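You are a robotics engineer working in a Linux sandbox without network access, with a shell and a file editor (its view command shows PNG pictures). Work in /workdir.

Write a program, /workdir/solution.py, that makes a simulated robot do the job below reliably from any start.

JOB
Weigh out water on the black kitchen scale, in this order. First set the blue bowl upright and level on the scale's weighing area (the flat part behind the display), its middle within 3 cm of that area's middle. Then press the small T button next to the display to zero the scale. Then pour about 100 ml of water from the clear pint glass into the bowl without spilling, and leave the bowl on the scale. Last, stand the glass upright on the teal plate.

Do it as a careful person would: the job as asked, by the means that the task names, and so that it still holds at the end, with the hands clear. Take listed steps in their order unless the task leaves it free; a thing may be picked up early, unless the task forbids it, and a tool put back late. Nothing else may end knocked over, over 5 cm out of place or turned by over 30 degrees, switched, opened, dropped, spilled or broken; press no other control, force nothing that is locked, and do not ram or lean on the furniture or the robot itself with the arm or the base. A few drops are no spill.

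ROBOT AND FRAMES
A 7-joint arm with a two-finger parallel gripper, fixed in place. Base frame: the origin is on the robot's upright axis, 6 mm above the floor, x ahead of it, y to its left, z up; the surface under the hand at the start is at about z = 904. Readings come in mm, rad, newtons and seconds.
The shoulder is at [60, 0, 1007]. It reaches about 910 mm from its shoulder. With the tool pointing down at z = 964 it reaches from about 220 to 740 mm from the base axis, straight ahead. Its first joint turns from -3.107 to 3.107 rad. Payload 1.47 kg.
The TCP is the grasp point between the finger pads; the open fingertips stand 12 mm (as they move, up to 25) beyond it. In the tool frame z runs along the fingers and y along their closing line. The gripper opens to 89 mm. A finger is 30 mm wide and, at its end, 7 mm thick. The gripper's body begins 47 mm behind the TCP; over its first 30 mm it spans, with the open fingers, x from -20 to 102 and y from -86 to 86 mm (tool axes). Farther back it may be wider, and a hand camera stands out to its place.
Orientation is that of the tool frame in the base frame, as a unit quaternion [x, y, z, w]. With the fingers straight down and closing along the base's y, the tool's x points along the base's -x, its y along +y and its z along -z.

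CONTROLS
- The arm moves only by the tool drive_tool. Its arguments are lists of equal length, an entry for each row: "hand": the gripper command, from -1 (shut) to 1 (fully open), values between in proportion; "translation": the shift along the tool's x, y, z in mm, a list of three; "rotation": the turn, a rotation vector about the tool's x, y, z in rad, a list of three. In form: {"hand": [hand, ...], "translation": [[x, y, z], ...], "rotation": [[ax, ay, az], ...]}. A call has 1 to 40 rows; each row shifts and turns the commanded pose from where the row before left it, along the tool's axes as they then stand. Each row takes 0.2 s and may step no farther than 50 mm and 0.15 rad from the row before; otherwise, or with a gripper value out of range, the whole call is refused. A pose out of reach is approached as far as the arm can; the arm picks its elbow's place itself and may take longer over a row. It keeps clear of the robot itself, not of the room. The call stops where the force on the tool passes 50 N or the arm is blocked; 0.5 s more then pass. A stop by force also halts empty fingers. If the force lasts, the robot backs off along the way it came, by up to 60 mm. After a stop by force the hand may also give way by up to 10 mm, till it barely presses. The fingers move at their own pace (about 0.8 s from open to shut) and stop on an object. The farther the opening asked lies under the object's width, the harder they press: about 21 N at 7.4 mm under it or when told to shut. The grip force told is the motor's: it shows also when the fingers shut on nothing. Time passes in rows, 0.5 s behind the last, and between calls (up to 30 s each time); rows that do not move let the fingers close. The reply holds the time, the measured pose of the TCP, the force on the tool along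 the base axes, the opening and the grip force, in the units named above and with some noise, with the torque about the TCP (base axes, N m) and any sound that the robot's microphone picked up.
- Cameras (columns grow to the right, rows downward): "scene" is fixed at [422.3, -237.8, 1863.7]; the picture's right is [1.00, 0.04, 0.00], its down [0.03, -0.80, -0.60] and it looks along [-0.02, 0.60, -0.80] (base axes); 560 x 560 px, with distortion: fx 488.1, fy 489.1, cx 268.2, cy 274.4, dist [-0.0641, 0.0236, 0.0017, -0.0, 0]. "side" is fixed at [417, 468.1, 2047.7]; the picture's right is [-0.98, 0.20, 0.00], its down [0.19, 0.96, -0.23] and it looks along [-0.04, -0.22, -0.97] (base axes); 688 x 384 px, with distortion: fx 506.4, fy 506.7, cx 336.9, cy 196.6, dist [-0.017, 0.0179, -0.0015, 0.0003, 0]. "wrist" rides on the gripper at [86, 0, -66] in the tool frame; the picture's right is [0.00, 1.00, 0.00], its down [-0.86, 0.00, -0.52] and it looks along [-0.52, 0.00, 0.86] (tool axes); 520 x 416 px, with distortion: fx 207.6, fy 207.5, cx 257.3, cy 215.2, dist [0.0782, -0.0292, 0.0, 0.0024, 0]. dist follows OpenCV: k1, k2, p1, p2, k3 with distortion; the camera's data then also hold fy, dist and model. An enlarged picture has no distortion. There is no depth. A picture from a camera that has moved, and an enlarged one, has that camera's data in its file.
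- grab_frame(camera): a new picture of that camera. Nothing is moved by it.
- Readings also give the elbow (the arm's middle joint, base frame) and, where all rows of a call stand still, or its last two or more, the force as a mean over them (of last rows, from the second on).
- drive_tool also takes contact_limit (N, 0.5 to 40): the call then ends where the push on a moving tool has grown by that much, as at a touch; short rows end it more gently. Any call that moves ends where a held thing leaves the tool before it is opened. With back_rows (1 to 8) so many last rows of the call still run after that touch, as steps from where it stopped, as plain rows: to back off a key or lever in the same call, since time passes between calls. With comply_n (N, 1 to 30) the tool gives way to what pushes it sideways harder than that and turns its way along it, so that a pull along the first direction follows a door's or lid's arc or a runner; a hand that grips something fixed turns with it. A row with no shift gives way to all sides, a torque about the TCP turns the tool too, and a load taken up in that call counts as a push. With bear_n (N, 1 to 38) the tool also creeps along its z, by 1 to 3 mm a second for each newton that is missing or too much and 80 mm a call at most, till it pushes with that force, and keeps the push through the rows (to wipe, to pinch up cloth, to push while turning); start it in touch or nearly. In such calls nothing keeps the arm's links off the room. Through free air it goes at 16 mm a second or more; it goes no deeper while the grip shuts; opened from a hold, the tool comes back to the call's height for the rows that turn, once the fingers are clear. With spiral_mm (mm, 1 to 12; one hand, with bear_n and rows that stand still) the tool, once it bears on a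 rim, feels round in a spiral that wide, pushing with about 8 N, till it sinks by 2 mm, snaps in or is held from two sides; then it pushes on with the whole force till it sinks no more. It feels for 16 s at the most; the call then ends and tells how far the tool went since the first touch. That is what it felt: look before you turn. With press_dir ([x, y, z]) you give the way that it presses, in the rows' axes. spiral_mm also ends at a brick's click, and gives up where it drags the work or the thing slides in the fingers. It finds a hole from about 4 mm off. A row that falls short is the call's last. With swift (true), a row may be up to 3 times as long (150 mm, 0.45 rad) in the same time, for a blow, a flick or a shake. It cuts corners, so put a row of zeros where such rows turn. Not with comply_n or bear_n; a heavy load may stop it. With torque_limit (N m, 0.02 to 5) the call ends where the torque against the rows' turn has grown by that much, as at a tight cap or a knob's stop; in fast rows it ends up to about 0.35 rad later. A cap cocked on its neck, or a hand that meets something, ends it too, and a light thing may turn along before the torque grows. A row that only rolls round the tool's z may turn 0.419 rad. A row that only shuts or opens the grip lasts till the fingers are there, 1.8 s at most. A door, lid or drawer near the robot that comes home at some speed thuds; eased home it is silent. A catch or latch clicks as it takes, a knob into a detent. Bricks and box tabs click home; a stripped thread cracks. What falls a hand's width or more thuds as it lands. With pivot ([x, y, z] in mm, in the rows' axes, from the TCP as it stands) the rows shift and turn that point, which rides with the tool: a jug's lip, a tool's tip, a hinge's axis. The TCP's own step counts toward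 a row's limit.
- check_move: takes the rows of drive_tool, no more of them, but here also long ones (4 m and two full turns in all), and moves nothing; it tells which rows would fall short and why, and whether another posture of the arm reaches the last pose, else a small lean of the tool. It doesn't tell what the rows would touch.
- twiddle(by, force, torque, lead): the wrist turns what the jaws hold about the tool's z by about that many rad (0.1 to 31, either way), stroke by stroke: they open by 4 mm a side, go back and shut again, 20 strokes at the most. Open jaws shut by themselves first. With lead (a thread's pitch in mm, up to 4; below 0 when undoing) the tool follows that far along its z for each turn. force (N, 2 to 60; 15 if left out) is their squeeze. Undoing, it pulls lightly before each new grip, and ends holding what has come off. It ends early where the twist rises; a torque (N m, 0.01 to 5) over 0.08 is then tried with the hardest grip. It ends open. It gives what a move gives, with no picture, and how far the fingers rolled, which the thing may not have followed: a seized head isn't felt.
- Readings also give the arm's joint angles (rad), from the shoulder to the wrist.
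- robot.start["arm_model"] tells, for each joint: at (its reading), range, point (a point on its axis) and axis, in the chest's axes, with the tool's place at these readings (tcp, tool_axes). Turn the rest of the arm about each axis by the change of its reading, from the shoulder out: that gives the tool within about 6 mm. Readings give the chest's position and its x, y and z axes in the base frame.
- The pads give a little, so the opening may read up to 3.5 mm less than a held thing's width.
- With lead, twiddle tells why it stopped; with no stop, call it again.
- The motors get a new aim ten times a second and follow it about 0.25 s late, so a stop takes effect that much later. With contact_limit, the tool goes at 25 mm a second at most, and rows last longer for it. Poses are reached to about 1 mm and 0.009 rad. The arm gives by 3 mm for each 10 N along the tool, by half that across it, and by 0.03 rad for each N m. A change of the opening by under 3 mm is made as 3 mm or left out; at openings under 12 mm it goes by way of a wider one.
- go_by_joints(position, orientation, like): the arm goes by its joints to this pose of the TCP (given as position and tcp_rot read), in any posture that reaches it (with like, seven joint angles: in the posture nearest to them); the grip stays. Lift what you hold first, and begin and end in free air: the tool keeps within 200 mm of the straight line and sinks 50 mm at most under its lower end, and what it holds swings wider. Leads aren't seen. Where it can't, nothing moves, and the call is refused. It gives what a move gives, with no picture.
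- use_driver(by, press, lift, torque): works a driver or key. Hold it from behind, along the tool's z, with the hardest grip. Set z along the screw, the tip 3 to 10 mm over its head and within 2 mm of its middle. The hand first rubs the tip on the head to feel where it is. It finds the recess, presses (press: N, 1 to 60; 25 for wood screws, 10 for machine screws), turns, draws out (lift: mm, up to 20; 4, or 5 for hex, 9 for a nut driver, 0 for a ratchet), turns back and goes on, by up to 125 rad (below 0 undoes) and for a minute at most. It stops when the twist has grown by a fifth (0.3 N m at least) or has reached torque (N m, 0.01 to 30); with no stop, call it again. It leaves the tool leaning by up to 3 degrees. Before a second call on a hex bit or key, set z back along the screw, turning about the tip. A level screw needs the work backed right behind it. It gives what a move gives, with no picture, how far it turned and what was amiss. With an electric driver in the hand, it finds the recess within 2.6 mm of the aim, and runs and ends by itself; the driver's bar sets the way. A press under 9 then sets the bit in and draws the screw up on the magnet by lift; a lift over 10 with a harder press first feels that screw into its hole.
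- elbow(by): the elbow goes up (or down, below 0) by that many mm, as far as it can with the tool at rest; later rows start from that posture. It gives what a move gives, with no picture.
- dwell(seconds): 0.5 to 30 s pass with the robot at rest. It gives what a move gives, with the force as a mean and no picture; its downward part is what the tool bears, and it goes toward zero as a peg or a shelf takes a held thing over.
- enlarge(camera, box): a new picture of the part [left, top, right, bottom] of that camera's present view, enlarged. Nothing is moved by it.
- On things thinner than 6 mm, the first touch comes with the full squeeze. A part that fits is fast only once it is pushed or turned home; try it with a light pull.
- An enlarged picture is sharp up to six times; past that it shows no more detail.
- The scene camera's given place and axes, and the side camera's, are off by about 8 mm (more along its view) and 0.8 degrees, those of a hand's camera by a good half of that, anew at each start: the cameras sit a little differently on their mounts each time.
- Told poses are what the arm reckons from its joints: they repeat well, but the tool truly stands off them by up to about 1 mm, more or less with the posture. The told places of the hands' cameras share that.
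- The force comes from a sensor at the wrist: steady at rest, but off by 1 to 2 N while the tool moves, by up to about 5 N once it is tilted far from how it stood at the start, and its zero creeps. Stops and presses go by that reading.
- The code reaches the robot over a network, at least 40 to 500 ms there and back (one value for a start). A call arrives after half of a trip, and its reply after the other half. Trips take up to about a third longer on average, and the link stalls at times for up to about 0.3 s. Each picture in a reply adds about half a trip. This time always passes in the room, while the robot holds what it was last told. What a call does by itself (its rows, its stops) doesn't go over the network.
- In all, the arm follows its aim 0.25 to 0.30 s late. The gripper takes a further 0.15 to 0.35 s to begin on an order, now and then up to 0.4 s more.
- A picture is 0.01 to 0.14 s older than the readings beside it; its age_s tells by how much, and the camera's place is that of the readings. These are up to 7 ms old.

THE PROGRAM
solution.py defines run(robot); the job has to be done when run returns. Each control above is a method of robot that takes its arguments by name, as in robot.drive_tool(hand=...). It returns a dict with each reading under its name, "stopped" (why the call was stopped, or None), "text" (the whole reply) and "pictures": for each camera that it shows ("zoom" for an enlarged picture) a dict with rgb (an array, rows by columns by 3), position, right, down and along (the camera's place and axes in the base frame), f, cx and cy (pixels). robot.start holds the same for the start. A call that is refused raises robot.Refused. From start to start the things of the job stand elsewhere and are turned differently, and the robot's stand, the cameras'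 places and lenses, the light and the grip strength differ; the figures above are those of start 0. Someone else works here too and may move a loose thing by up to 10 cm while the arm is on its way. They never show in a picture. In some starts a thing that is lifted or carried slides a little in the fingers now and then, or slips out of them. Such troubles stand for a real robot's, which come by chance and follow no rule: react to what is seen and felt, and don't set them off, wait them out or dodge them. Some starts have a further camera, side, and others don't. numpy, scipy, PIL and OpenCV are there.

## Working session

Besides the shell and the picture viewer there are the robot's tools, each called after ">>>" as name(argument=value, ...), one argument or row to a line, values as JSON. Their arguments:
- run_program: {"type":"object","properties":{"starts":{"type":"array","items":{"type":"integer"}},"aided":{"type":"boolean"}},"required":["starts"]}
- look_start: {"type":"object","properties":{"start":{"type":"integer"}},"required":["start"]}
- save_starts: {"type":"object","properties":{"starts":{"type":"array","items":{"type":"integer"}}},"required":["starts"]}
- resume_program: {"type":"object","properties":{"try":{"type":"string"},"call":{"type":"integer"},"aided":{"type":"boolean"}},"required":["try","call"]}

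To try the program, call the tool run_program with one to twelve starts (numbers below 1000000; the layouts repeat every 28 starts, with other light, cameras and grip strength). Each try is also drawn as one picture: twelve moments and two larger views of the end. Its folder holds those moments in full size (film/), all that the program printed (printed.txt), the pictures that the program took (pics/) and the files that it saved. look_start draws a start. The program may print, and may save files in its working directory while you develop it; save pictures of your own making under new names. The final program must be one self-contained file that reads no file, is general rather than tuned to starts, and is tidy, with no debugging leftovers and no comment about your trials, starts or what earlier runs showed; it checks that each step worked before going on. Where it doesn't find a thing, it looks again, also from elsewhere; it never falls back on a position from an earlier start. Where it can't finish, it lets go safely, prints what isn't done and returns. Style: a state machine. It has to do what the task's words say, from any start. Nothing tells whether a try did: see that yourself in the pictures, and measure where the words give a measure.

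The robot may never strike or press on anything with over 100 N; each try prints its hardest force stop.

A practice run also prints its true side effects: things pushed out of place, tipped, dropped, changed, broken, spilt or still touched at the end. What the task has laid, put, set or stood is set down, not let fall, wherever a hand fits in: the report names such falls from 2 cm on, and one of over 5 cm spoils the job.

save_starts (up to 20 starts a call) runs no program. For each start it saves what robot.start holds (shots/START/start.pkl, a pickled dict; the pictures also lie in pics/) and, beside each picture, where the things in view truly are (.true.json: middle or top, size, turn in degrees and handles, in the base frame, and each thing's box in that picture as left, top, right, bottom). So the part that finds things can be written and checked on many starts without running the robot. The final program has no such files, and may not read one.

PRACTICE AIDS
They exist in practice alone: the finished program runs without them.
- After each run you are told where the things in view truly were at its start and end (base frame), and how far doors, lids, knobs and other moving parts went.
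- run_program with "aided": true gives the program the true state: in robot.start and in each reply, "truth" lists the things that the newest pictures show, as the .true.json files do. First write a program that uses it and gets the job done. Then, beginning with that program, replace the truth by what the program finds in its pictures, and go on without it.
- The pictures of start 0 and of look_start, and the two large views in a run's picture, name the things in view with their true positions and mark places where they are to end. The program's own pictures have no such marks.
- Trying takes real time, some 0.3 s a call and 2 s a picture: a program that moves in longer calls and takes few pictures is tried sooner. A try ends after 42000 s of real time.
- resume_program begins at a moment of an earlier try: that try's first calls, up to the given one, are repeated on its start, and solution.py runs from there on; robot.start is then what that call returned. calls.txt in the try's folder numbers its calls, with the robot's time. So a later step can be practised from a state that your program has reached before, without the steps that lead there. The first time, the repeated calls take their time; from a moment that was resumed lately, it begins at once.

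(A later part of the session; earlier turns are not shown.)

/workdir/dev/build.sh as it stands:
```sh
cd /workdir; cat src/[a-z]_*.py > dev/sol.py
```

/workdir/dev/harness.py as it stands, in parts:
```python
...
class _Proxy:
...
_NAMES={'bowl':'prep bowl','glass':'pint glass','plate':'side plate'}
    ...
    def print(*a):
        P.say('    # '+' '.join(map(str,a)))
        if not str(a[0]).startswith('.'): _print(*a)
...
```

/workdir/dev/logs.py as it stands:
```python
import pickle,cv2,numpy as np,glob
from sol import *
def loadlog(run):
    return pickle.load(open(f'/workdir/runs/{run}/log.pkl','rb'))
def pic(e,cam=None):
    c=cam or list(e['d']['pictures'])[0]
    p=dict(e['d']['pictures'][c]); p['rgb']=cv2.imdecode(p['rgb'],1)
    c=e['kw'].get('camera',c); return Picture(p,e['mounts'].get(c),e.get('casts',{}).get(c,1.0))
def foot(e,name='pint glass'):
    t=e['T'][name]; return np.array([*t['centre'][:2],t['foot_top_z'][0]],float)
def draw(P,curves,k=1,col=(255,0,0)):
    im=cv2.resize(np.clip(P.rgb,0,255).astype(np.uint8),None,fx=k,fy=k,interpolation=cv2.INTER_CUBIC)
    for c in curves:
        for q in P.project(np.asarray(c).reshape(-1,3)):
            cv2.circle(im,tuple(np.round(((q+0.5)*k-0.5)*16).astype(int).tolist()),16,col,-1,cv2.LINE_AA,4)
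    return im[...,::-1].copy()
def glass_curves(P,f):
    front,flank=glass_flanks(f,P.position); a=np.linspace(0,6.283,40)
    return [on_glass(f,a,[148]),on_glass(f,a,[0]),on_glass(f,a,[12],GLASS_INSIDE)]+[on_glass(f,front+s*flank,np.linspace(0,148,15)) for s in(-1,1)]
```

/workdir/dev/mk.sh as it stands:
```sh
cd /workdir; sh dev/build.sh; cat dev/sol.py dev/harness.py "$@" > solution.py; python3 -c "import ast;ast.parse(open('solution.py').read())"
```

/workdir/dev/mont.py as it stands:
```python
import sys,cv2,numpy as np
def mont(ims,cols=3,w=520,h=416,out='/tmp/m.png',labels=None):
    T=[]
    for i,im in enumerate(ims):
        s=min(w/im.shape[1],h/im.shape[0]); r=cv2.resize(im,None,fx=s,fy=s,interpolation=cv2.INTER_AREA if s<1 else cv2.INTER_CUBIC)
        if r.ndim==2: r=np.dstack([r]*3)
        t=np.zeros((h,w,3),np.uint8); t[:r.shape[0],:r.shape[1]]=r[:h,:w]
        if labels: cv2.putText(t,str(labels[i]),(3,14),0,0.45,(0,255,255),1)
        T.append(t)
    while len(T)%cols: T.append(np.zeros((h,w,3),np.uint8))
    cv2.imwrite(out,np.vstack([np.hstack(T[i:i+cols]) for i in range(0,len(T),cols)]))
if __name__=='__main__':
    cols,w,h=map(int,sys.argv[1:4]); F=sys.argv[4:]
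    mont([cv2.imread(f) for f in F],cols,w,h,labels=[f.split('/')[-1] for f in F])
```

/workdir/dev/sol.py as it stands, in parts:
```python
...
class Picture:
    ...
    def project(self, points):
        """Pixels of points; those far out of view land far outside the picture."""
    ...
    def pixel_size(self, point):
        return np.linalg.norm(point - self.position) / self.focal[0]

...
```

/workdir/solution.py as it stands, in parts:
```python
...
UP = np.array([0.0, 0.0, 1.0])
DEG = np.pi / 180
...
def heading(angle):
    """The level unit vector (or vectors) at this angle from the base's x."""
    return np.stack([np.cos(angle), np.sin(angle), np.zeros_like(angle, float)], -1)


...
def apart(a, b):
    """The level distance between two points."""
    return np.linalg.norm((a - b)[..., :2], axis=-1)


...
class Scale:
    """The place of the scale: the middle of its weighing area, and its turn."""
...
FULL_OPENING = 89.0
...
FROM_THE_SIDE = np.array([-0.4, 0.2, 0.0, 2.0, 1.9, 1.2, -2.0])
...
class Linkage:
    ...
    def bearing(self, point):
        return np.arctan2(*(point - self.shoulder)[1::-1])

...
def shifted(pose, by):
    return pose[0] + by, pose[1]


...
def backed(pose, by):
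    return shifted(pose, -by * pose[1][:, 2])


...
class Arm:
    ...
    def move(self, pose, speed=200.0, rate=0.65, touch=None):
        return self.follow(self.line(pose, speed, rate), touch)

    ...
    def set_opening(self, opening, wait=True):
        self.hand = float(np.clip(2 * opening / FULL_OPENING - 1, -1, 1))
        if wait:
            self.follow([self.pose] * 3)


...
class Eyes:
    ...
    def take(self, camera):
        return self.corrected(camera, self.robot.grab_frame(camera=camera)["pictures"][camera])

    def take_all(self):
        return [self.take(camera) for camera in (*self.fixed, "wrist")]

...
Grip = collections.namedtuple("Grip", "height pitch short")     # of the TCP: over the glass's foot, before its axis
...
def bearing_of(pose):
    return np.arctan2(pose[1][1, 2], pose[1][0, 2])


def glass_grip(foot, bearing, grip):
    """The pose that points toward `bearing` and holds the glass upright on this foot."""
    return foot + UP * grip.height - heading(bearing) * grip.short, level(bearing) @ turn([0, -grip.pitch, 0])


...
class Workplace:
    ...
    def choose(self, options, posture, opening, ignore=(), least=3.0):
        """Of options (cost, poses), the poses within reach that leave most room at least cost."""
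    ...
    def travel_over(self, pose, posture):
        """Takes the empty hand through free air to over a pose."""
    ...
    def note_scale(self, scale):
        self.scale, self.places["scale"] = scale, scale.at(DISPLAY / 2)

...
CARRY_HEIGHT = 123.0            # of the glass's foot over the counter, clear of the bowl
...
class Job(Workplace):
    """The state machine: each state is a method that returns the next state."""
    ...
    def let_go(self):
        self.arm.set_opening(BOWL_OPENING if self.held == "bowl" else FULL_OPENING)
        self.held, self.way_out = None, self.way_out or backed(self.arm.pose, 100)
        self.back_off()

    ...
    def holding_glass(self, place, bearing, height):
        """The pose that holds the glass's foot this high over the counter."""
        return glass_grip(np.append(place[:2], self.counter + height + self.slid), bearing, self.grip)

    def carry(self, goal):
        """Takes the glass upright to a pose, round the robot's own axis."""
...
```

```bash
cd /workdir; cp solution.py dev/solution_v2.py; cat > dev/x7.py <<'E'
class DevJob(Job):
    def __init__(s,r): Job.__init__(s,r); s.robot=r
    def truth(s):
        T=s.robot.T; t=T['kitchen scale pan']; s.note_scale(Scale(t['top'],t['yaw']*DEG)); s.counter=s.scale.pan[2]-18
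        for n,m in _NAMES.items(): s.places[n]=np.array([*T[m]['centre'][:2],T[m]['foot_top_z'][0]],float)
        return T['pint glass']
    def run(s):
        s.eyes.take_all(); g=s.truth()
        rng=np.random.default_rng(int(abs(g['centre'][0]*7+g['centre'][1])))
        C=[(0,70,2),(0,70,-1),(0,70,-6),(0,85,2),(0,85,-4),(18,70,2),(18,70,-4),(0,70,2),(0,70,-6),(0,85,2),(9,70,2),(27,70,2)]
        first=True
        for k in rng.permutation(len(C)):
            rel,h,short=C[k]; g=s.truth(); foot=s.places['glass']; s.grip=Grip(h,0.0,short)
            out=s.linkage.bearing(foot)/DEG
            bs=[b for b in g['yaw']-rel+36*np.arange(-12,13) if 10<=b-out<=135]
            grips=[(abs(b-out-50)/10,glass_grip(foot,b*DEG,s.grip)) for b in bs]
            try: ready,_,grip,_=s.choose([(c,[backed(q,110),backed(q,55),q,shifted(q,UP*CARRY_HEIGHT)]) for c,q in grips],FROM_THE_SIDE,FULL_OPENING,ignore=['glass'])
            except Trouble: continue
            s.travel_over(ready,FROM_THE_SIDE); s.arm.move(ready,speed=150); s.arm.move(grip,speed=80)
            s.arm.set_opening(0); s.held='glass'; w0=s.arm.opening; g1=s.robot.T['pint glass']
            off=((np.array(g1['centre'])-s.arm.pose[0])@s.arm.pose[1])[2]; r1=(g1['yaw']-bearing_of(grip)/DEG)%36
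            up=shifted(grip,UP*CARRY_HEIGHT); tl=[]
            def note(): tl.append(s.robot.T['pint glass'].get('tilt',0))
            s.arm.move(up,speed=60); note()
            b=bearing_of(grip); o=out*DEG; sg=1 if out<20 else -1
            far=s.holding_glass(s.linkage.shoulder+max(450,apart(foot,s.linkage.shoulder))*heading(o+sg*0.6),b+sg*0.6,CARRY_HEIGHT)
            try:
                s.carry(far); note(); s.carry(up); note()
            except Trouble as e: print('tr',e); s.arm.move(up)
            s.robot.dwell(seconds=15); P=s.eyes.take('wrist'); note()
            print('EXP',rel,h,short,'rel %.0f off %.1f w %.1f>%.1f f %.0f'%(r1,off,w0,s.arm.opening,s.robot.log[-2]['d']['grasp_force']),tl,'slid %.0f'%(s.arm.pose[0][2]-s.robot.T['pint glass']['centre'][2]+74-h))
            s.arm.move(shifted(grip,UP*45),speed=80); s.way_out=ready
            s.arm.move(shifted(grip,-UP*15),speed=20,touch=3); s.let_go()
            if s.robot.T['pint glass'].get('tilt',0)>20: print('tipped'); return
E
sh dev/mk.sh dev/x7.py
```

```text
(no output)
```

>>> run_program(
  starts=[132,104,119,116,125,130,29,42,36,23,45,117],
  aided=true,
)

```text
start 132: the program ran to its end; ended at 623 s after 170 calls; force stops 0; side effects: none; picture: runs/023_start132/film.png
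truly, at the start (base frame, mm): prep bowl middle [151.0, 675.0, 942.0], turned -178.0 degrees; kitchen scale pan top [335.0, 545.0, 924.0], turned -48.0 degrees; kitchen scale tare button middle [295.0, 435.0, 925.0], slid to -0.0 (shut 0.0, open 2.0); pint glass middle [526.0, 233.0, 980.0], turned 72.0 degrees; side plate middle [664.0, 517.0, 916.0], turned -36.0 degrees
truly, at the end (base frame, mm): prep bowl middle [151.0, 675.0, 942.0], turned -178.0 degrees; kitchen scale pan top [335.0, 545.0, 924.0], turned -48.0 degrees; kitchen scale tare button middle [295.0, 435.0, 925.0], slid to -0.0 (shut 0.0, open 2.0); pint glass middle [531.0, 264.0, 980.0], turned 75.0 degrees; side plate middle [664.0, 517.0, 916.0], turned -36.0 degrees; kitchen scale middle [322.0, 533.0, 915.0], turned -48.0 degrees
truly, parts that move: kitchen scale tare button slides from 0 (shut) to 2 (open) mm: -0 at the start, -0 to -0 on the way, -0 at the end
EXP 0 70 -1 rel 35 off -1.5 w 71.2>72.0 f 28 [0, 3, 3, 3] slid 6
EXP 27 70 2 rel 28 off 3.5 w 73.6>77.6 f 28 [8, 5, 5, 5] slid 40
EXP 0 85 2 rel 0 off 2.4 w 73.6>73.6 f 28 [0, 0, 0, 0] slid 0
EXP 18 70 2 rel 18 off 2.4 w 74.4>74.4 f 28 [0, 0, 1, 1] slid 0
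EXP 0 85 2 rel 0 off 3.3 w 73.6>73.6 f 28 [0, 0, 0, 0] slid -1
EXP 9 70 2 rel 9 off 2.1 w 73.6>77.6 f 28 [8, 4, 4, 4] slid 40
EXP 0 70 -6 rel 32 off -4.7 w 72.0>71.2 f 25 [1, 4, 3, 3] slid 1
EXP 0 70 -6 rel 35 off -4.0 w 70.9>71.6 f 28 [1, 4, 3, 3] slid 4
EXP 18 70 -4 rel 18 off -4.3 w 74.4>74.4 f 28 [1, 1, 1, 1] slid 1
EXP 0 85 -4 rel 0 off -4.8 w 73.6>73.6 f 28 [0, 0, 3, 3] slid 3
EXP 0 70 2 rel 0 off 2.7 w 71.2>71.2 f 28 [0, 0, 0, 0] slid -0
EXP 0 70 2 rel 0 off 2.2 w 71.2>71.6 f 28 [4, 5, 5, 5] slid 5
real 2703 s

start 104: the program ran to its end; ended at 610 s after 170 calls; force stops 0; side effects: none; picture: runs/023_start104/film.png
truly, at the start (base frame, mm): prep bowl middle [151.0, 675.0, 936.0], turned -178.0 degrees; kitchen scale pan top [335.0, 545.0, 918.0], turned -48.0 degrees; kitchen scale tare button middle [295.0, 435.0, 920.0], slid to -0.0 (shut 0.0, open 2.0); pint glass middle [526.0, 233.0, 975.0], turned 72.0 degrees; side plate middle [664.0, 517.0, 910.0], turned -36.0 degrees
truly, at the end (base frame, mm): prep bowl middle [151.0, 675.0, 936.0], turned -178.0 degrees; kitchen scale pan top [335.0, 545.0, 918.0], turned -48.0 degrees; kitchen scale tare button middle [295.0, 435.0, 920.0], slid to -0.0 (shut 0.0, open 2.0); pint glass middle [526.0, 253.0, 975.0], turned 91.0 degrees; side plate middle [664.0, 517.0, 910.0], turned -36.0 degrees
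truly, parts that move: kitchen scale tare button slides from 0 (shut) to 2 (open) mm: -0 at the start, -0 to -0 on the way, -0 at the end; peninsula second drawer slides from 0 (shut) to 410 (open) mm: 0 at the start, 0 to 0 on the way, 0 at the end
EXP 0 70 -1 rel 35 off -1.6 w 71.2>71.2 f 28 [3, 3, 3, 3] slid 0
EXP 27 70 2 rel 30 off 1.8 w 72.8>72.8 f 28 [1, 1, 0, 0] slid -1
EXP 0 85 2 rel 0 off 2.5 w 73.6>77.6 f 28 [7, 7, 3, 3] slid 24
EXP 18 70 2 rel 19 off 2.6 w 74.8>74.8 f 28 [0, 0, 0, 0] slid -0
EXP 0 85 2 rel 0 off 2.0 w 73.6>74.4 f 28 [0, 4, 4, 4] slid 6
EXP 9 70 2 rel 9 off 2.7 w 73.6>73.6 f 28 [1, 0, 0, 0] slid 0
EXP 0 70 -6 rel 0 off -6.0 w 71.2>70.8 f 27 [0, 0, 0, 0] slid -1
EXP 0 70 -6 rel 0 off -5.8 w 70.8>70.8 f 28 [1, 0, 0, 1] slid -1
EXP 18 70 -4 rel 18 off -2.7 w 74.4>74.4 f 27 [1, 1, 1, 1] slid 1
EXP 0 85 -4 rel 35 off -2.9 w 73.6>73.6 f 28 [0, 0, 3, 3] slid 1
EXP 0 70 2 rel 1 off 2.1 w 71.2>71.2 f 28 [0, 0, 0, 0] slid -0
EXP 0 70 2 rel 0 off 2.4 w 71.2>74.0 f 28 [8, 8, 8, 8] slid 19
real 2347 s

start 119: the program ran to its end; ended at 568 s after 170 calls; force stops 0; side effects: none; picture: runs/023_start119/film.png
truly, at the start (base frame, mm): prep bowl middle [91.0, 613.0, 945.0], turned -27.0 degrees; kitchen scale pan top [263.0, 486.0, 927.0], turned -47.0 degrees; kitchen scale tare button middle [225.0, 375.0, 928.0], slid to -0.0 (shut 0.0, open 2.0); pint glass middle [371.0, 313.0, 983.0], turned 147.0 degrees; side plate middle [686.0, 472.0, 919.0], turned 20.0 degrees
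truly, at the end (base frame, mm): prep bowl middle [91.0, 613.0, 945.0], turned -27.0 degrees; kitchen scale pan top [263.0, 486.0, 927.0], turned -47.0 degrees; kitchen scale tare button middle [225.0, 375.0, 928.0], slid to -0.0 (shut 0.0, open 2.0); pint glass middle [368.0, 329.0, 983.0], turned 165.0 degrees; side plate middle [686.0, 472.0, 919.0], turned 20.0 degrees; kitchen scale middle [250.0, 474.0, 918.0], turned -47.0 degrees
truly, parts that move: kitchen scale tare button slides from 0 (shut) to 2 (open) mm: -0 at the start, -0 to -0 on the way, -0 at the end
EXP 0 70 -6 rel 1 off -5.4 w 70.8>70.8 f 24 [0, 0, 0, 0] slid 1
EXP 0 70 -6 rel 1 off -5.6 w 70.8>70.8 f 24 [1, 0, 1, 1] slid 0
EXP 18 70 -4 rel 19 off -3.8 w 74.4>74.4 f 24 [0, 0, 0, 0] slid -0
EXP 0 70 2 rel 1 off 2.6 w 71.2>71.2 f 24 [1, 0, 0, 0] slid -0
EXP 0 85 2 rel 0 off 3.1 w 73.6>75.2 f 24 [4, 5, 5, 5] slid 12
EXP 18 70 2 rel 19 off 2.4 w 74.4>74.0 f 23 [1, 0, 1, 1] slid 2
EXP 0 85 2 rel 1 off 3.1 w 73.6>73.6 f 24 [0, 0, 0, 0] slid -1
EXP 0 70 2 rel 0 off 2.2 w 71.2>71.2 f 24 [0, 0, 0, 0] slid 0
EXP 9 70 2 rel 9 off 2.5 w 73.6>73.6 f 24 [1, 0, 0, 0] slid -0
EXP 0 85 -4 rel 1 off -3.7 w 73.6>73.6 f 24 [1, 4, 4, 4] slid 1
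EXP 0 70 -1 rel 1 off 0.5 w 71.2>71.6 f 24 [2, 5, 5, 5] slid 4
EXP 27 70 2 rel 32 off 0.8 w 72.4>72.4 f 24 [1, 1, 1, 1] slid -0
real 1965 s

start 116: the program crashed; ended at 114 s after 34 calls; force stops 0; side effects: none; picture: runs/023_start116/film.png
truly, at the start (base frame, mm): prep bowl middle [744.0, 155.0, 942.0], turned 144.0 degrees; kitchen scale pan top [673.0, -39.0, 925.0], turned -129.0 degrees; kitchen scale tare button middle [557.0, -16.0, 926.0], slid to -0.0 (shut 0.0, open 2.0); pint glass middle [460.0, -264.0, 981.0], turned -43.0 degrees; side plate middle [748.0, -431.0, 916.0], turned -157.0 degrees
truly, at the end (base frame, mm): prep bowl middle [744.0, 155.0, 942.0], turned 144.0 degrees; kitchen scale pan top [673.0, -39.0, 925.0], turned -129.0 degrees; kitchen scale tare button middle [557.0, -16.0, 926.0], slid to -0.0 (shut 0.0, open 2.0); pint glass middle [469.0, -259.0, 981.0], turned -43.0 degrees; side plate middle [748.0, -431.0, 916.0], turned -157.0 degrees
truly, parts that move: kitchen scale tare button slides from 0 (shut) to 2 (open) mm: -0 at the start, -0 to -0 on the way, -0 at the end
EXP 0 70 2 rel 35 off 2.1 w 71.7>74.5 f 28 [8, 7, 8, 8] slid 21
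EXP 0 85 2 rel 1 off 2.6 w 73.4>73.4 f 28 [0, 0, 0, 0] slid 0
real 456 s
Traceback (most recent call last):
  File "solution.py", line 740, in swing
    stopped = self.note(self.robot.go_by_joints(
                        ~~~~~~~~~~~~~~~~~~~~~~~^
  File "solution.py", line 1495, in call
    try: d=getattr(s._r,name)(**kw)
           ~~~~~~~~~~~~~~~~~~^^^^^^
Refused: it found no way there; nothing moved

During handling of the above exception, another exception occurred:

Traceback (most recent call last):
  File "solution.py", line 1508, in run
    try: job.run()
         ~~~~~~~^^
  File "solution.py", line 1529, in run
    s.travel_over(ready,FROM_THE_SIDE); s.arm.move(ready,speed=150); s.arm.move(grip,speed=80)
    ~~~~~~~~~~~~~^^^^^^^^^^^^^^^^^^^^^
  File "solution.py", line 972, in travel_over
    self.arm.swing(over, angles)
    ~~~~~~~~~~~~~~^^^^^^^^^^^^^^
  File "solution.py", line 747, in swing
    stopped = self.follow([raised_to(p, lowest) for p in way] + [pose])
  File "solution.py", line 724, in follow
    raise Trouble("the hand fell short of its aim")
<run_path>.Trouble: the hand fell short of its aim

start 125: the program ran to its end; ended at 626 s after 170 calls; force stops 0; side effects: none; picture: runs/023_start125/film.png
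truly, at the start (base frame, mm): prep bowl middle [799.0, -375.0, 953.0], turned 150.0 degrees; kitchen scale pan top [576.0, -424.0, 935.0], turned -179.0 degrees; kitchen scale tare button middle [519.0, -321.0, 936.0], slid to -0.0 (shut 0.0, open 2.0); pint glass middle [217.0, -588.0, 991.0], turned -91.0 degrees; side plate middle [434.0, -766.0, 927.0], turned -176.0 degrees
truly, at the end (base frame, mm): prep bowl middle [799.0, -375.0, 953.0], turned 150.0 degrees; kitchen scale pan top [576.0, -424.0, 935.0], turned -179.0 degrees; kitchen scale tare button middle [519.0, -321.0, 936.0], slid to -0.0 (shut 0.0, open 2.0); pint glass middle [230.0, -594.0, 991.0], turned -80.0 degrees; side plate middle [434.0, -766.0, 927.0], turned -176.0 degrees
truly, parts that move: kitchen scale tare button slides from 0 (shut) to 2 (open) mm: -0 at the start, -0 to -0 on the way, -0 at the end
EXP 0 85 2 rel 35 off 1.3 w 73.6>73.6 f 24 [0, 0, 0, 0] slid 0
EXP 18 70 -4 rel 19 off -4.2 w 74.3>76.8 f 23 [3, 3, 1, 1] slid 19
EXP 0 85 2 rel 35 off 1.7 w 73.6>73.6 f 25 [0, 2, 2, 2] slid 0
EXP 27 70 2 rel 28 off 3.6 w 73.6>72.5 f 22 [0, 0, 0, 0] slid -1
EXP 0 70 -6 rel 35 off -6.2 w 71.3>71.3 f 25 [0, 0, 0, 0] slid 0
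EXP 0 70 -6 rel 35 off -6.2 w 71.3>72.9 f 25 [0, 3, 2, 2] slid 12
EXP 0 70 2 rel 0 off 2.4 w 71.3>72.0 f 25 [2, 5, 5, 5] slid 5
EXP 0 70 -1 rel 0 off -0.6 w 71.3>71.3 f 25 [0, 3, 3, 3] slid 2
EXP 0 70 2 rel 0 off 1.9 w 71.3>71.3 f 25 [0, 0, 0, 0] slid -0
EXP 9 70 2 rel 9 off 2.9 w 74.1>72.5 f 22 [0, 0, 0, 0] slid 1
EXP 0 85 -4 rel 0 off -3.4 w 73.6>73.6 f 25 [0, 0, 0, 0] slid -0
EXP 18 70 2 rel 18 off 2.2 w 74.3>74.8 f 25 [1, 1, 0, 0] slid 0
real 1368 s

start 130: the program ran to its end; ended at 621 s after 170 calls; force stops 0; side effects: none; picture: runs/023_start130/film.png
truly, at the start (base frame, mm): prep bowl middle [578.0, -188.0, 953.0], turned -75.0 degrees; kitchen scale pan top [454.0, -386.0, 935.0], turned -134.0 degrees; kitchen scale tare button middle [340.0, -354.0, 936.0], slid to -0.0 (shut 0.0, open 2.0); pint glass middle [233.0, -638.0, 991.0], turned -69.0 degrees; side plate middle [613.0, -574.0, 927.0], turned -71.0 degrees; kitchen scale middle [441.0, -373.0, 926.0], turned -134.0 degrees
truly, at the end (base frame, mm): prep bowl middle [578.0, -188.0, 953.0], turned -75.0 degrees; kitchen scale pan top [454.0, -386.0, 935.0], turned -134.0 degrees; kitchen scale tare button middle [340.0, -354.0, 936.0], slid to -0.0 (shut 0.0, open 2.0); pint glass middle [253.0, -650.0, 992.0], turned -66.0 degrees; side plate middle [613.0, -574.0, 927.0], turned -71.0 degrees; kitchen scale middle [441.0, -373.0, 926.0], turned -134.0 degrees
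truly, parts that move: kitchen scale tare button slides from 0 (shut) to 2 (open) mm: -0 at the start, -0 to -0 on the way, -0 at the end; soap dispenser pump slides from 0 (shut) to 13 (open) mm: -0 at the start, -0 to -0 on the way, -0 at the end
EXP 0 85 2 rel 0 off 2.2 w 73.6>74.9 f 28 [0, 4, 3, 3] slid 9
EXP 18 70 2 rel 18 off 1.6 w 74.2>74.2 f 27 [0, 0, 1, 1] slid 0
EXP 9 70 2 rel 9 off 1.9 w 73.6>72.3 f 25 [0, 0, 0, 0] slid 0
EXP 0 70 -1 rel 35 off -1.1 w 71.0>71.7 f 28 [4, 4, 5, 5] slid 3
EXP 0 70 -6 rel 1 off -6.4 w 71.0>71.0 f 28 [0, 0, 0, 0] slid -0
EXP 0 70 -6 rel 0 off -6.6 w 70.7>74.2 f 28 [1, 2, 2, 2] slid 20
EXP 0 85 2 rel 0 off 2.0 w 73.9>77.4 f 28 [7, 7, 2, 2] slid 25
EXP 18 70 -4 rel 23 off -2.7 w 74.2>74.2 f 28 [1, 1, 1, 1] slid 0
EXP 0 85 -4 rel 0 off -4.0 w 73.6>73.6 f 28 [0, 1, 0, 1] slid -2
EXP 27 70 2 rel 27 off 2.4 w 73.6>73.0 f 25 [0, 0, 0, 0] slid 0
EXP 0 70 2 rel 0 off 2.4 w 71.7>71.7 f 27 [0, 0, 0, 0] slid 1
EXP 0 70 2 rel 0 off 1.7 w 71.0>71.0 f 28 [0, 4, 4, 4] slid 2
real 2540 s

start 29: the program ran to its end; ended at 574 s after 170 calls; force stops 0; side effects: none; picture: runs/023_start29/film.png
truly, at the start (base frame, mm): prep bowl middle [91.0, 657.0, 941.0], turned -148.0 degrees; kitchen scale pan top [290.0, 561.0, 923.0], turned -49.0 degrees; kitchen scale tare button middle [248.0, 451.0, 924.0], slid to -0.0 (shut 0.0, open 2.0); pint glass middle [480.0, 196.0, 979.0], turned -109.0 degrees; side plate middle [504.0, 640.0, 915.0], turned 35.0 degrees; kitchen scale middle [277.0, 549.0, 914.0], turned -49.0 degrees
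truly, at the end (base frame, mm): prep bowl middle [91.0, 657.0, 941.0], turned -148.0 degrees; kitchen scale pan top [290.0, 561.0, 923.0], turned -49.0 degrees; kitchen scale tare button middle [248.0, 451.0, 924.0], slid to -0.0 (shut 0.0, open 2.0); pint glass middle [489.0, 213.0, 979.0], turned -99.0 degrees; side plate middle [504.0, 640.0, 915.0], turned 35.0 degrees
truly, parts that move: kitchen scale tare button slides from 0 (shut) to 2 (open) mm: -0 at the start, -0 to -0 on the way, -0 at the end; peninsula second drawer slides from 0 (shut) to 410 (open) mm: 0 at the start, 0 to 0 on the way, 0 at the end
EXP 0 85 -4 rel 1 off -4.0 w 73.6>74.1 f 27 [0, 2, 2, 2] slid 3
EXP 18 70 2 rel 17 off 2.4 w 74.3>74.3 f 27 [0, 0, 0, 0] slid 0
EXP 0 70 -1 rel 0 off -1.3 w 71.3>71.3 f 26 [0, 0, 0, 0] slid -0
EXP 0 70 2 rel 35 off 2.3 w 71.3>71.3 f 27 [0, 0, 0, 0] slid -1
EXP 0 85 2 rel 0 off 2.2 w 73.6>74.3 f 27 [3, 5, 5, 5] slid 5
EXP 18 70 -4 rel 18 off -3.6 w 74.3>77.5 f 26 [3, 3, 1, 1] slid 18
EXP 0 70 2 rel 0 off 2.1 w 71.3>75.2 f 27 [8, 4, 3, 3] slid 26
EXP 0 70 -6 rel 0 off -5.9 w 70.8>70.8 f 27 [0, 2, 2, 2] slid 1
EXP 27 70 2 rel 27 off 2.1 w 73.6>75.9 f 27 [5, 5, 5, 5] slid 31
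EXP 0 85 2 rel 0 off 2.3 w 73.6>73.6 f 26 [0, 0, 0, 0] slid -0
EXP 0 70 -6 rel 35 off -7.0 w 70.8>70.8 f 27 [0, 0, 0, 0] slid -0
EXP 9 70 2 rel 8 off 2.7 w 73.6>73.6 f 27 [0, 0, 0, 0] slid 0
real 1753 s

start 42: the program crashed; ended at 49 s after 16 calls; force stops 0; side effects: none; picture: runs/023_start42/film.png
truly, at the start (base frame, mm): prep bowl middle [513.0, 317.0, 945.0], turned -83.0 degrees; kitchen scale pan top [601.0, 127.0, 927.0], turned -88.0 degrees; kitchen scale tare button middle [499.0, 68.0, 928.0], slid to -0.0 (shut 0.0, open 2.0); pint glass middle [515.0, -146.0, 983.0], turned -44.0 degrees; side plate middle [870.0, 162.0, 919.0], turned 60.0 degrees
truly, at the end (base frame, mm): prep bowl middle [513.0, 317.0, 945.0], turned -83.0 degrees; kitchen scale pan top [601.0, 127.0, 927.0], turned -88.0 degrees; kitchen scale tare button middle [499.0, 68.0, 928.0], slid to -0.0 (shut 0.0, open 2.0); pint glass middle [518.0, -143.0, 983.0], turned -44.0 degrees; side plate middle [870.0, 162.0, 919.0], turned 60.0 degrees; kitchen scale middle [583.0, 127.0, 918.0], turned -88.0 degrees
truly, parts that move: kitchen scale tare button slides from 0 (shut) to 2 (open) mm: -0 at the start, -0 to -0 on the way, -0 at the end; peninsula second drawer slides from 0 (shut) to 410 (open) mm: 0 at the start, 0 to 0 on the way, 0 at the end
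EXP 0 85 2 rel 0 off 1.8 w 74.0>74.0 f 28 [0, 3, 3, 3] slid 2
real 171 s
Traceback (most recent call last):
  File "solution.py", line 1508, in run
    try: job.run()
         ~~~~~~~^^
  File "solution.py", line 1529, in run
    s.travel_over(ready,FROM_THE_SIDE); s.arm.move(ready,speed=150); s.arm.move(grip,speed=80)
    ~~~~~~~~~~~~~^^^^^^^^^^^^^^^^^^^^^
  File "solution.py", line 970, in travel_over
    raise Trouble("the place is out of reach")
<run_path>.Trouble: the place is out of reach

start 36: the program ran to its end; ended at 565 s after 170 calls; force stops 0; side effects: none; picture: runs/023_start36/film.png
truly, at the start (base frame, mm): prep bowl middle [213.0, 548.0, 946.0], turned -129.0 degrees; kitchen scale pan top [404.0, 387.0, 928.0], turned -49.0 degrees; kitchen scale tare button middle [361.0, 277.0, 930.0], slid to -0.0 (shut 0.0, open 2.0); pint glass middle [555.0, 79.0, 985.0], turned 61.0 degrees; side plate middle [724.0, 347.0, 920.0], turned 144.0 degrees; kitchen scale middle [390.0, 375.0, 919.0], turned -49.0 degrees
truly, at the end (base frame, mm): prep bowl middle [213.0, 548.0, 946.0], turned -129.0 degrees; kitchen scale pan top [404.0, 387.0, 928.0], turned -49.0 degrees; kitchen scale tare button middle [361.0, 277.0, 930.0], slid to -0.0 (shut 0.0, open 2.0); pint glass middle [566.0, 97.0, 985.0], turned 62.0 degrees; side plate middle [724.0, 347.0, 920.0], turned 144.0 degrees; kitchen scale middle [390.0, 375.0, 919.0], turned -49.0 degrees
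truly, parts that move: kitchen scale tare button slides from 0 (shut) to 2 (open) mm: -0 at the start, -0 to -0 on the way, -0 at the end
EXP 0 70 -1 rel 0 off -0.6 w 71.0>71.0 f 27 [0, 0, 0, 0] slid 1
EXP 0 70 -6 rel 0 off -5.9 w 70.7>73.5 f 28 [2, 2, 3, 3] slid 18
EXP 0 70 2 rel 0 off 2.1 w 71.0>71.0 f 28 [0, 2, 2, 2] slid -0
EXP 0 70 2 rel 33 off 0.8 w 72.1>71.0 f 25 [0, 0, 0, 0] slid 0
EXP 0 85 2 rel 0 off 1.5 w 73.5>73.8 f 28 [0, 4, 5, 5] slid 2
EXP 0 85 -4 rel 3 off -5.0 w 73.8>73.8 f 28 [0, 3, 3, 3] slid 3
EXP 9 70 2 rel 3 off 2.6 w 71.8>71.8 f 27 [1, 1, 0, 0] slid -2
EXP 18 70 2 rel 18 off 2.1 w 74.5>77.3 f 27 [1, 1, 1, 1] slid 16
EXP 18 70 -4 rel 18 off -2.9 w 74.5>74.5 f 28 [0, 0, 0, 0] slid -2
EXP 0 70 -6 rel 0 off -5.9 w 70.7>70.7 f 28 [0, 0, 1, 1] slid -1
EXP 0 85 2 rel 35 off 2.0 w 73.5>73.5 f 28 [0, 0, 0, 0] slid -1
EXP 27 70 2 rel 27 off 3.4 w 73.5>74.9 f 28 [0, 0, 1, 1] slid 19
real 2632 s

start 23: the program ran to its end; ended at 544 s after 170 calls; force stops 0; side effects: none; picture: runs/023_start23/film.png
truly, at the start (base frame, mm): prep bowl middle [88.0, 632.0, 943.0], turned 135.0 degrees; kitchen scale pan top [314.0, 520.0, 926.0], turned -44.0 degrees; kitchen scale tare button middle [282.0, 407.0, 927.0], slid to -0.0 (shut 0.0, open 2.0); pint glass middle [326.0, 190.0, 982.0], turned -52.0 degrees; side plate middle [772.0, 379.0, 917.0], turned -132.0 degrees
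truly, at the end (base frame, mm): prep bowl middle [88.0, 632.0, 943.0], turned 135.0 degrees; kitchen scale pan top [314.0, 520.0, 926.0], turned -44.0 degrees; kitchen scale tare button middle [282.0, 407.0, 927.0], slid to -0.0 (shut 0.0, open 2.0); pint glass middle [323.0, 209.0, 982.0], turned -62.0 degrees; side plate middle [772.0, 379.0, 917.0], turned -132.0 degrees; kitchen scale middle [302.0, 507.0, 917.0], turned -44.0 degrees
truly, parts that move: kitchen scale tare button slides from 0 (shut) to 2 (open) mm: -0 at the start, -0 to -0 on the way, -0 at the end
EXP 18 70 2 rel 17 off 2.2 w 74.8>74.0 f 26 [0, 1, 1, 1] slid 2
EXP 0 85 2 rel 0 off 2.1 w 74.0>74.0 f 28 [0, 0, 0, 0] slid 0
EXP 0 70 2 rel 32 off 4.9 w 72.4>72.4 f 28 [1, 1, 1, 1] slid -1
EXP 9 70 2 rel 9 off 2.3 w 73.6>73.6 f 28 [0, 0, 0, 0] slid 1
EXP 27 70 2 rel 27 off 2.1 w 74.0>72.8 f 25 [0, 0, 0, 0] slid 1
EXP 18 70 -4 rel 18 off -3.7 w 74.4>74.4 f 28 [0, 0, 0, 0] slid 0
EXP 0 85 -4 rel 0 off -3.9 w 73.6>74.0 f 28 [0, 0, 3, 3] slid 2
EXP 0 70 -6 rel 0 off -5.9 w 71.2>71.2 f 28 [0, 2, 2, 2] slid 2
EXP 0 70 2 rel 0 off 2.1 w 71.2>71.6 f 28 [4, 5, 4, 4] slid 2
EXP 0 70 -1 rel 0 off -0.9 w 70.8>70.8 f 28 [1, 1, 1, 1] slid -1
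EXP 0 70 -6 rel 35 off -6.0 w 71.2>71.2 f 28 [0, 0, 0, 0] slid -0
EXP 0 85 2 rel 0 off 1.7 w 73.6>74.0 f 28 [0, 0, 4, 4] slid 2
real 2074 s

start 45: the program ran to its end; ended at 553 s after 170 calls; force stops 0; side effects: none; picture: runs/023_start45/film.png
truly, at the start (base frame, mm): prep bowl middle [178.0, 494.0, 946.0], turned 30.0 degrees; kitchen scale pan top [373.0, 376.0, 928.0], turned -51.0 degrees; kitchen scale tare button middle [326.0, 268.0, 929.0], slid to -0.0 (shut 0.0, open 2.0); pint glass middle [470.0, 225.0, 984.0], turned 126.0 degrees; side plate middle [661.0, 276.0, 920.0], turned -124.0 degrees; kitchen scale middle [359.0, 365.0, 919.0], turned -51.0 degrees; mug middle [140.0, 732.0, 954.0], turned 169.0 degrees
truly, at the end (base frame, mm): prep bowl middle [178.0, 494.0, 946.0], turned 30.0 degrees; kitchen scale pan top [373.0, 376.0, 928.0], turned -51.0 degrees; kitchen scale tare button middle [326.0, 268.0, 929.0], slid to -0.0 (shut 0.0, open 2.0); pint glass middle [455.0, 252.0, 984.0], turned 136.0 degrees; side plate middle [661.0, 276.0, 920.0], turned -124.0 degrees; kitchen scale middle [359.0, 365.0, 919.0], turned -51.0 degrees
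truly, parts that move: kitchen scale tare button slides from 0 (shut) to 2 (open) mm: -0 at the start, -0 to -0 on the way, -0 at the end
EXP 0 85 -4 rel 1 off -2.7 w 73.6>73.6 f 20 [2, 2, 2, 2] slid 2
EXP 0 85 2 rel 1 off 3.7 w 73.6>73.6 f 20 [0, 0, 0, 0] slid 0
EXP 0 85 2 rel 1 off 2.3 w 73.6>74.1 f 20 [1, 5, 5, 5] slid 5
EXP 0 70 -6 rel 2 off -5.8 w 71.2>70.7 f 19 [1, 0, 3, 3] slid 1
EXP 9 70 2 rel 10 off 1.3 w 73.6>72.8 f 19 [1, 1, 1, 1] slid 1
EXP 0 70 2 rel 1 off 2.4 w 71.2>71.2 f 20 [1, 0, 1, 1] slid 0
EXP 0 70 -1 rel 1 off 0.0 w 70.7>70.7 f 20 [0, 0, 0, 0] slid -0
EXP 27 70 2 rel 28 off 2.4 w 73.3>77.5 f 19 [7, 6, 5, 5] slid 41
EXP 18 70 -4 rel 19 off -3.3 w 74.4>74.4 f 20 [0, 0, 0, 0] slid 0
EXP 0 70 -6 rel 1 off -5.7 w 70.7>70.7 f 20 [0, 0, 3, 3] slid 2
EXP 0 70 2 rel 32 off 3.5 w 72.3>72.3 f 20 [0, 0, 0, 0] slid 0
EXP 18 70 2 rel 19 off 2.0 w 74.4>74.9 f 20 [1, 0, 0, 0] slid 2
real 2394 s

start 117: the program ran to its end; ended at 570 s after 170 calls; force stops 0; side effects: none; picture: runs/023_start117/film.png
truly, at the start (base frame, mm): prep bowl middle [804.0, -14.0, 952.0], turned -139.0 degrees; kitchen scale pan top [664.0, -211.0, 934.0], turned -135.0 degrees; kitchen scale tare button middle [552.0, -178.0, 935.0], slid to -0.0 (shut 0.0, open 2.0); pint glass middle [444.0, -513.0, 990.0], turned 134.0 degrees; side plate middle [647.0, -627.0, 926.0], turned -160.0 degrees
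truly, at the end (base frame, mm): prep bowl middle [804.0, -14.0, 952.0], turned -139.0 degrees; kitchen scale pan top [664.0, -211.0, 934.0], turned -135.0 degrees; kitchen scale tare button middle [552.0, -178.0, 935.0], slid to -0.0 (shut 0.0, open 2.0); pint glass middle [480.0, -516.0, 990.0], turned 145.0 degrees; side plate middle [647.0, -627.0, 926.0], turned -160.0 degrees; kitchen scale middle [651.0, -199.0, 925.0], turned -135.0 degrees
truly, parts that move: kitchen scale tare button slides from 0 (shut) to 2 (open) mm: -0 at the start, -0 to -0 on the way, -0 at the end
EXP 27 70 2 rel 27 off 1.7 w 73.6>71.6 f 25 [0, 1, 3, 3] slid 1
EXP 0 70 -1 rel 0 off -1.1 w 71.2>71.6 f 26 [0, 0, 5, 5] slid 3
EXP 0 85 2 rel 35 off 1.6 w 74.0>76.8 f 26 [7, 7, 7, 7] slid 20
EXP 0 70 2 rel 35 off 2.5 w 71.2>71.2 f 25 [1, 1, 1, 1] slid -0
EXP 18 70 -4 rel 18 off -4.5 w 74.4>74.4 f 26 [0, 0, 0, 0] slid -0
EXP 0 70 2 rel 0 off 1.3 w 71.2>71.2 f 26 [0, 0, 4, 4] slid 2
EXP 18 70 2 rel 18 off 1.7 w 74.8>74.8 f 26 [0, 0, 0, 0] slid -1
EXP 0 70 -6 rel 0 off -6.6 w 71.2>71.2 f 26 [0, 0, 0, 0] slid 0
EXP 9 70 2 rel 9 off 1.7 w 73.6>73.6 f 26 [0, 0, 0, 0] slid 0
EXP 0 85 2 rel 1 off 2.1 w 73.6>74.0 f 26 [0, 0, 3, 3] slid 2
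EXP 0 85 -4 rel 35 off -3.8 w 73.6>77.6 f 26 [2, 2, 2, 2] slid 25
EXP 0 70 -6 rel 35 off -6.4 w 71.2>72.0 f 26 [3, 3, 2, 2] slid 7
real 2352 s
```

```bash
cd /workdir/dev; cat > /tmp/v.py <<'E'
import sys; sys.path.insert(0,'/workdir/dev')
from logs import *
from mont import mont
ims=[]
for run in('021_start121','021_start118','016_start45'):
    L=loadlog(run)
    idx=[i for i,e in enumerate(L) if e['name']=='grab_frame' and e['where']=='pick_glass>has_moved'][:3]
    for i in [idx[0]-3]+idx:
        e=L[i]; P=pic(e); f=foot(e); yaw=e['T']['pint glass']['yaw']*DEG
        k=5; im=draw(P,[f+UP*148.5+47*heading(yaw+np.arange(10)*36*DEG)],k)
        c=(P.project(f+UP*135)*k).astype(int); r=int(58/P.pixel_size(f+UP*148)*k)
        ims.append(im[max(0,c[1]-r):c[1]+r,max(0,c[0]-r):c[0]+r])
mont(ims,4,420,420)
E
python3 /tmp/v.py
```

```text
(no output)
```

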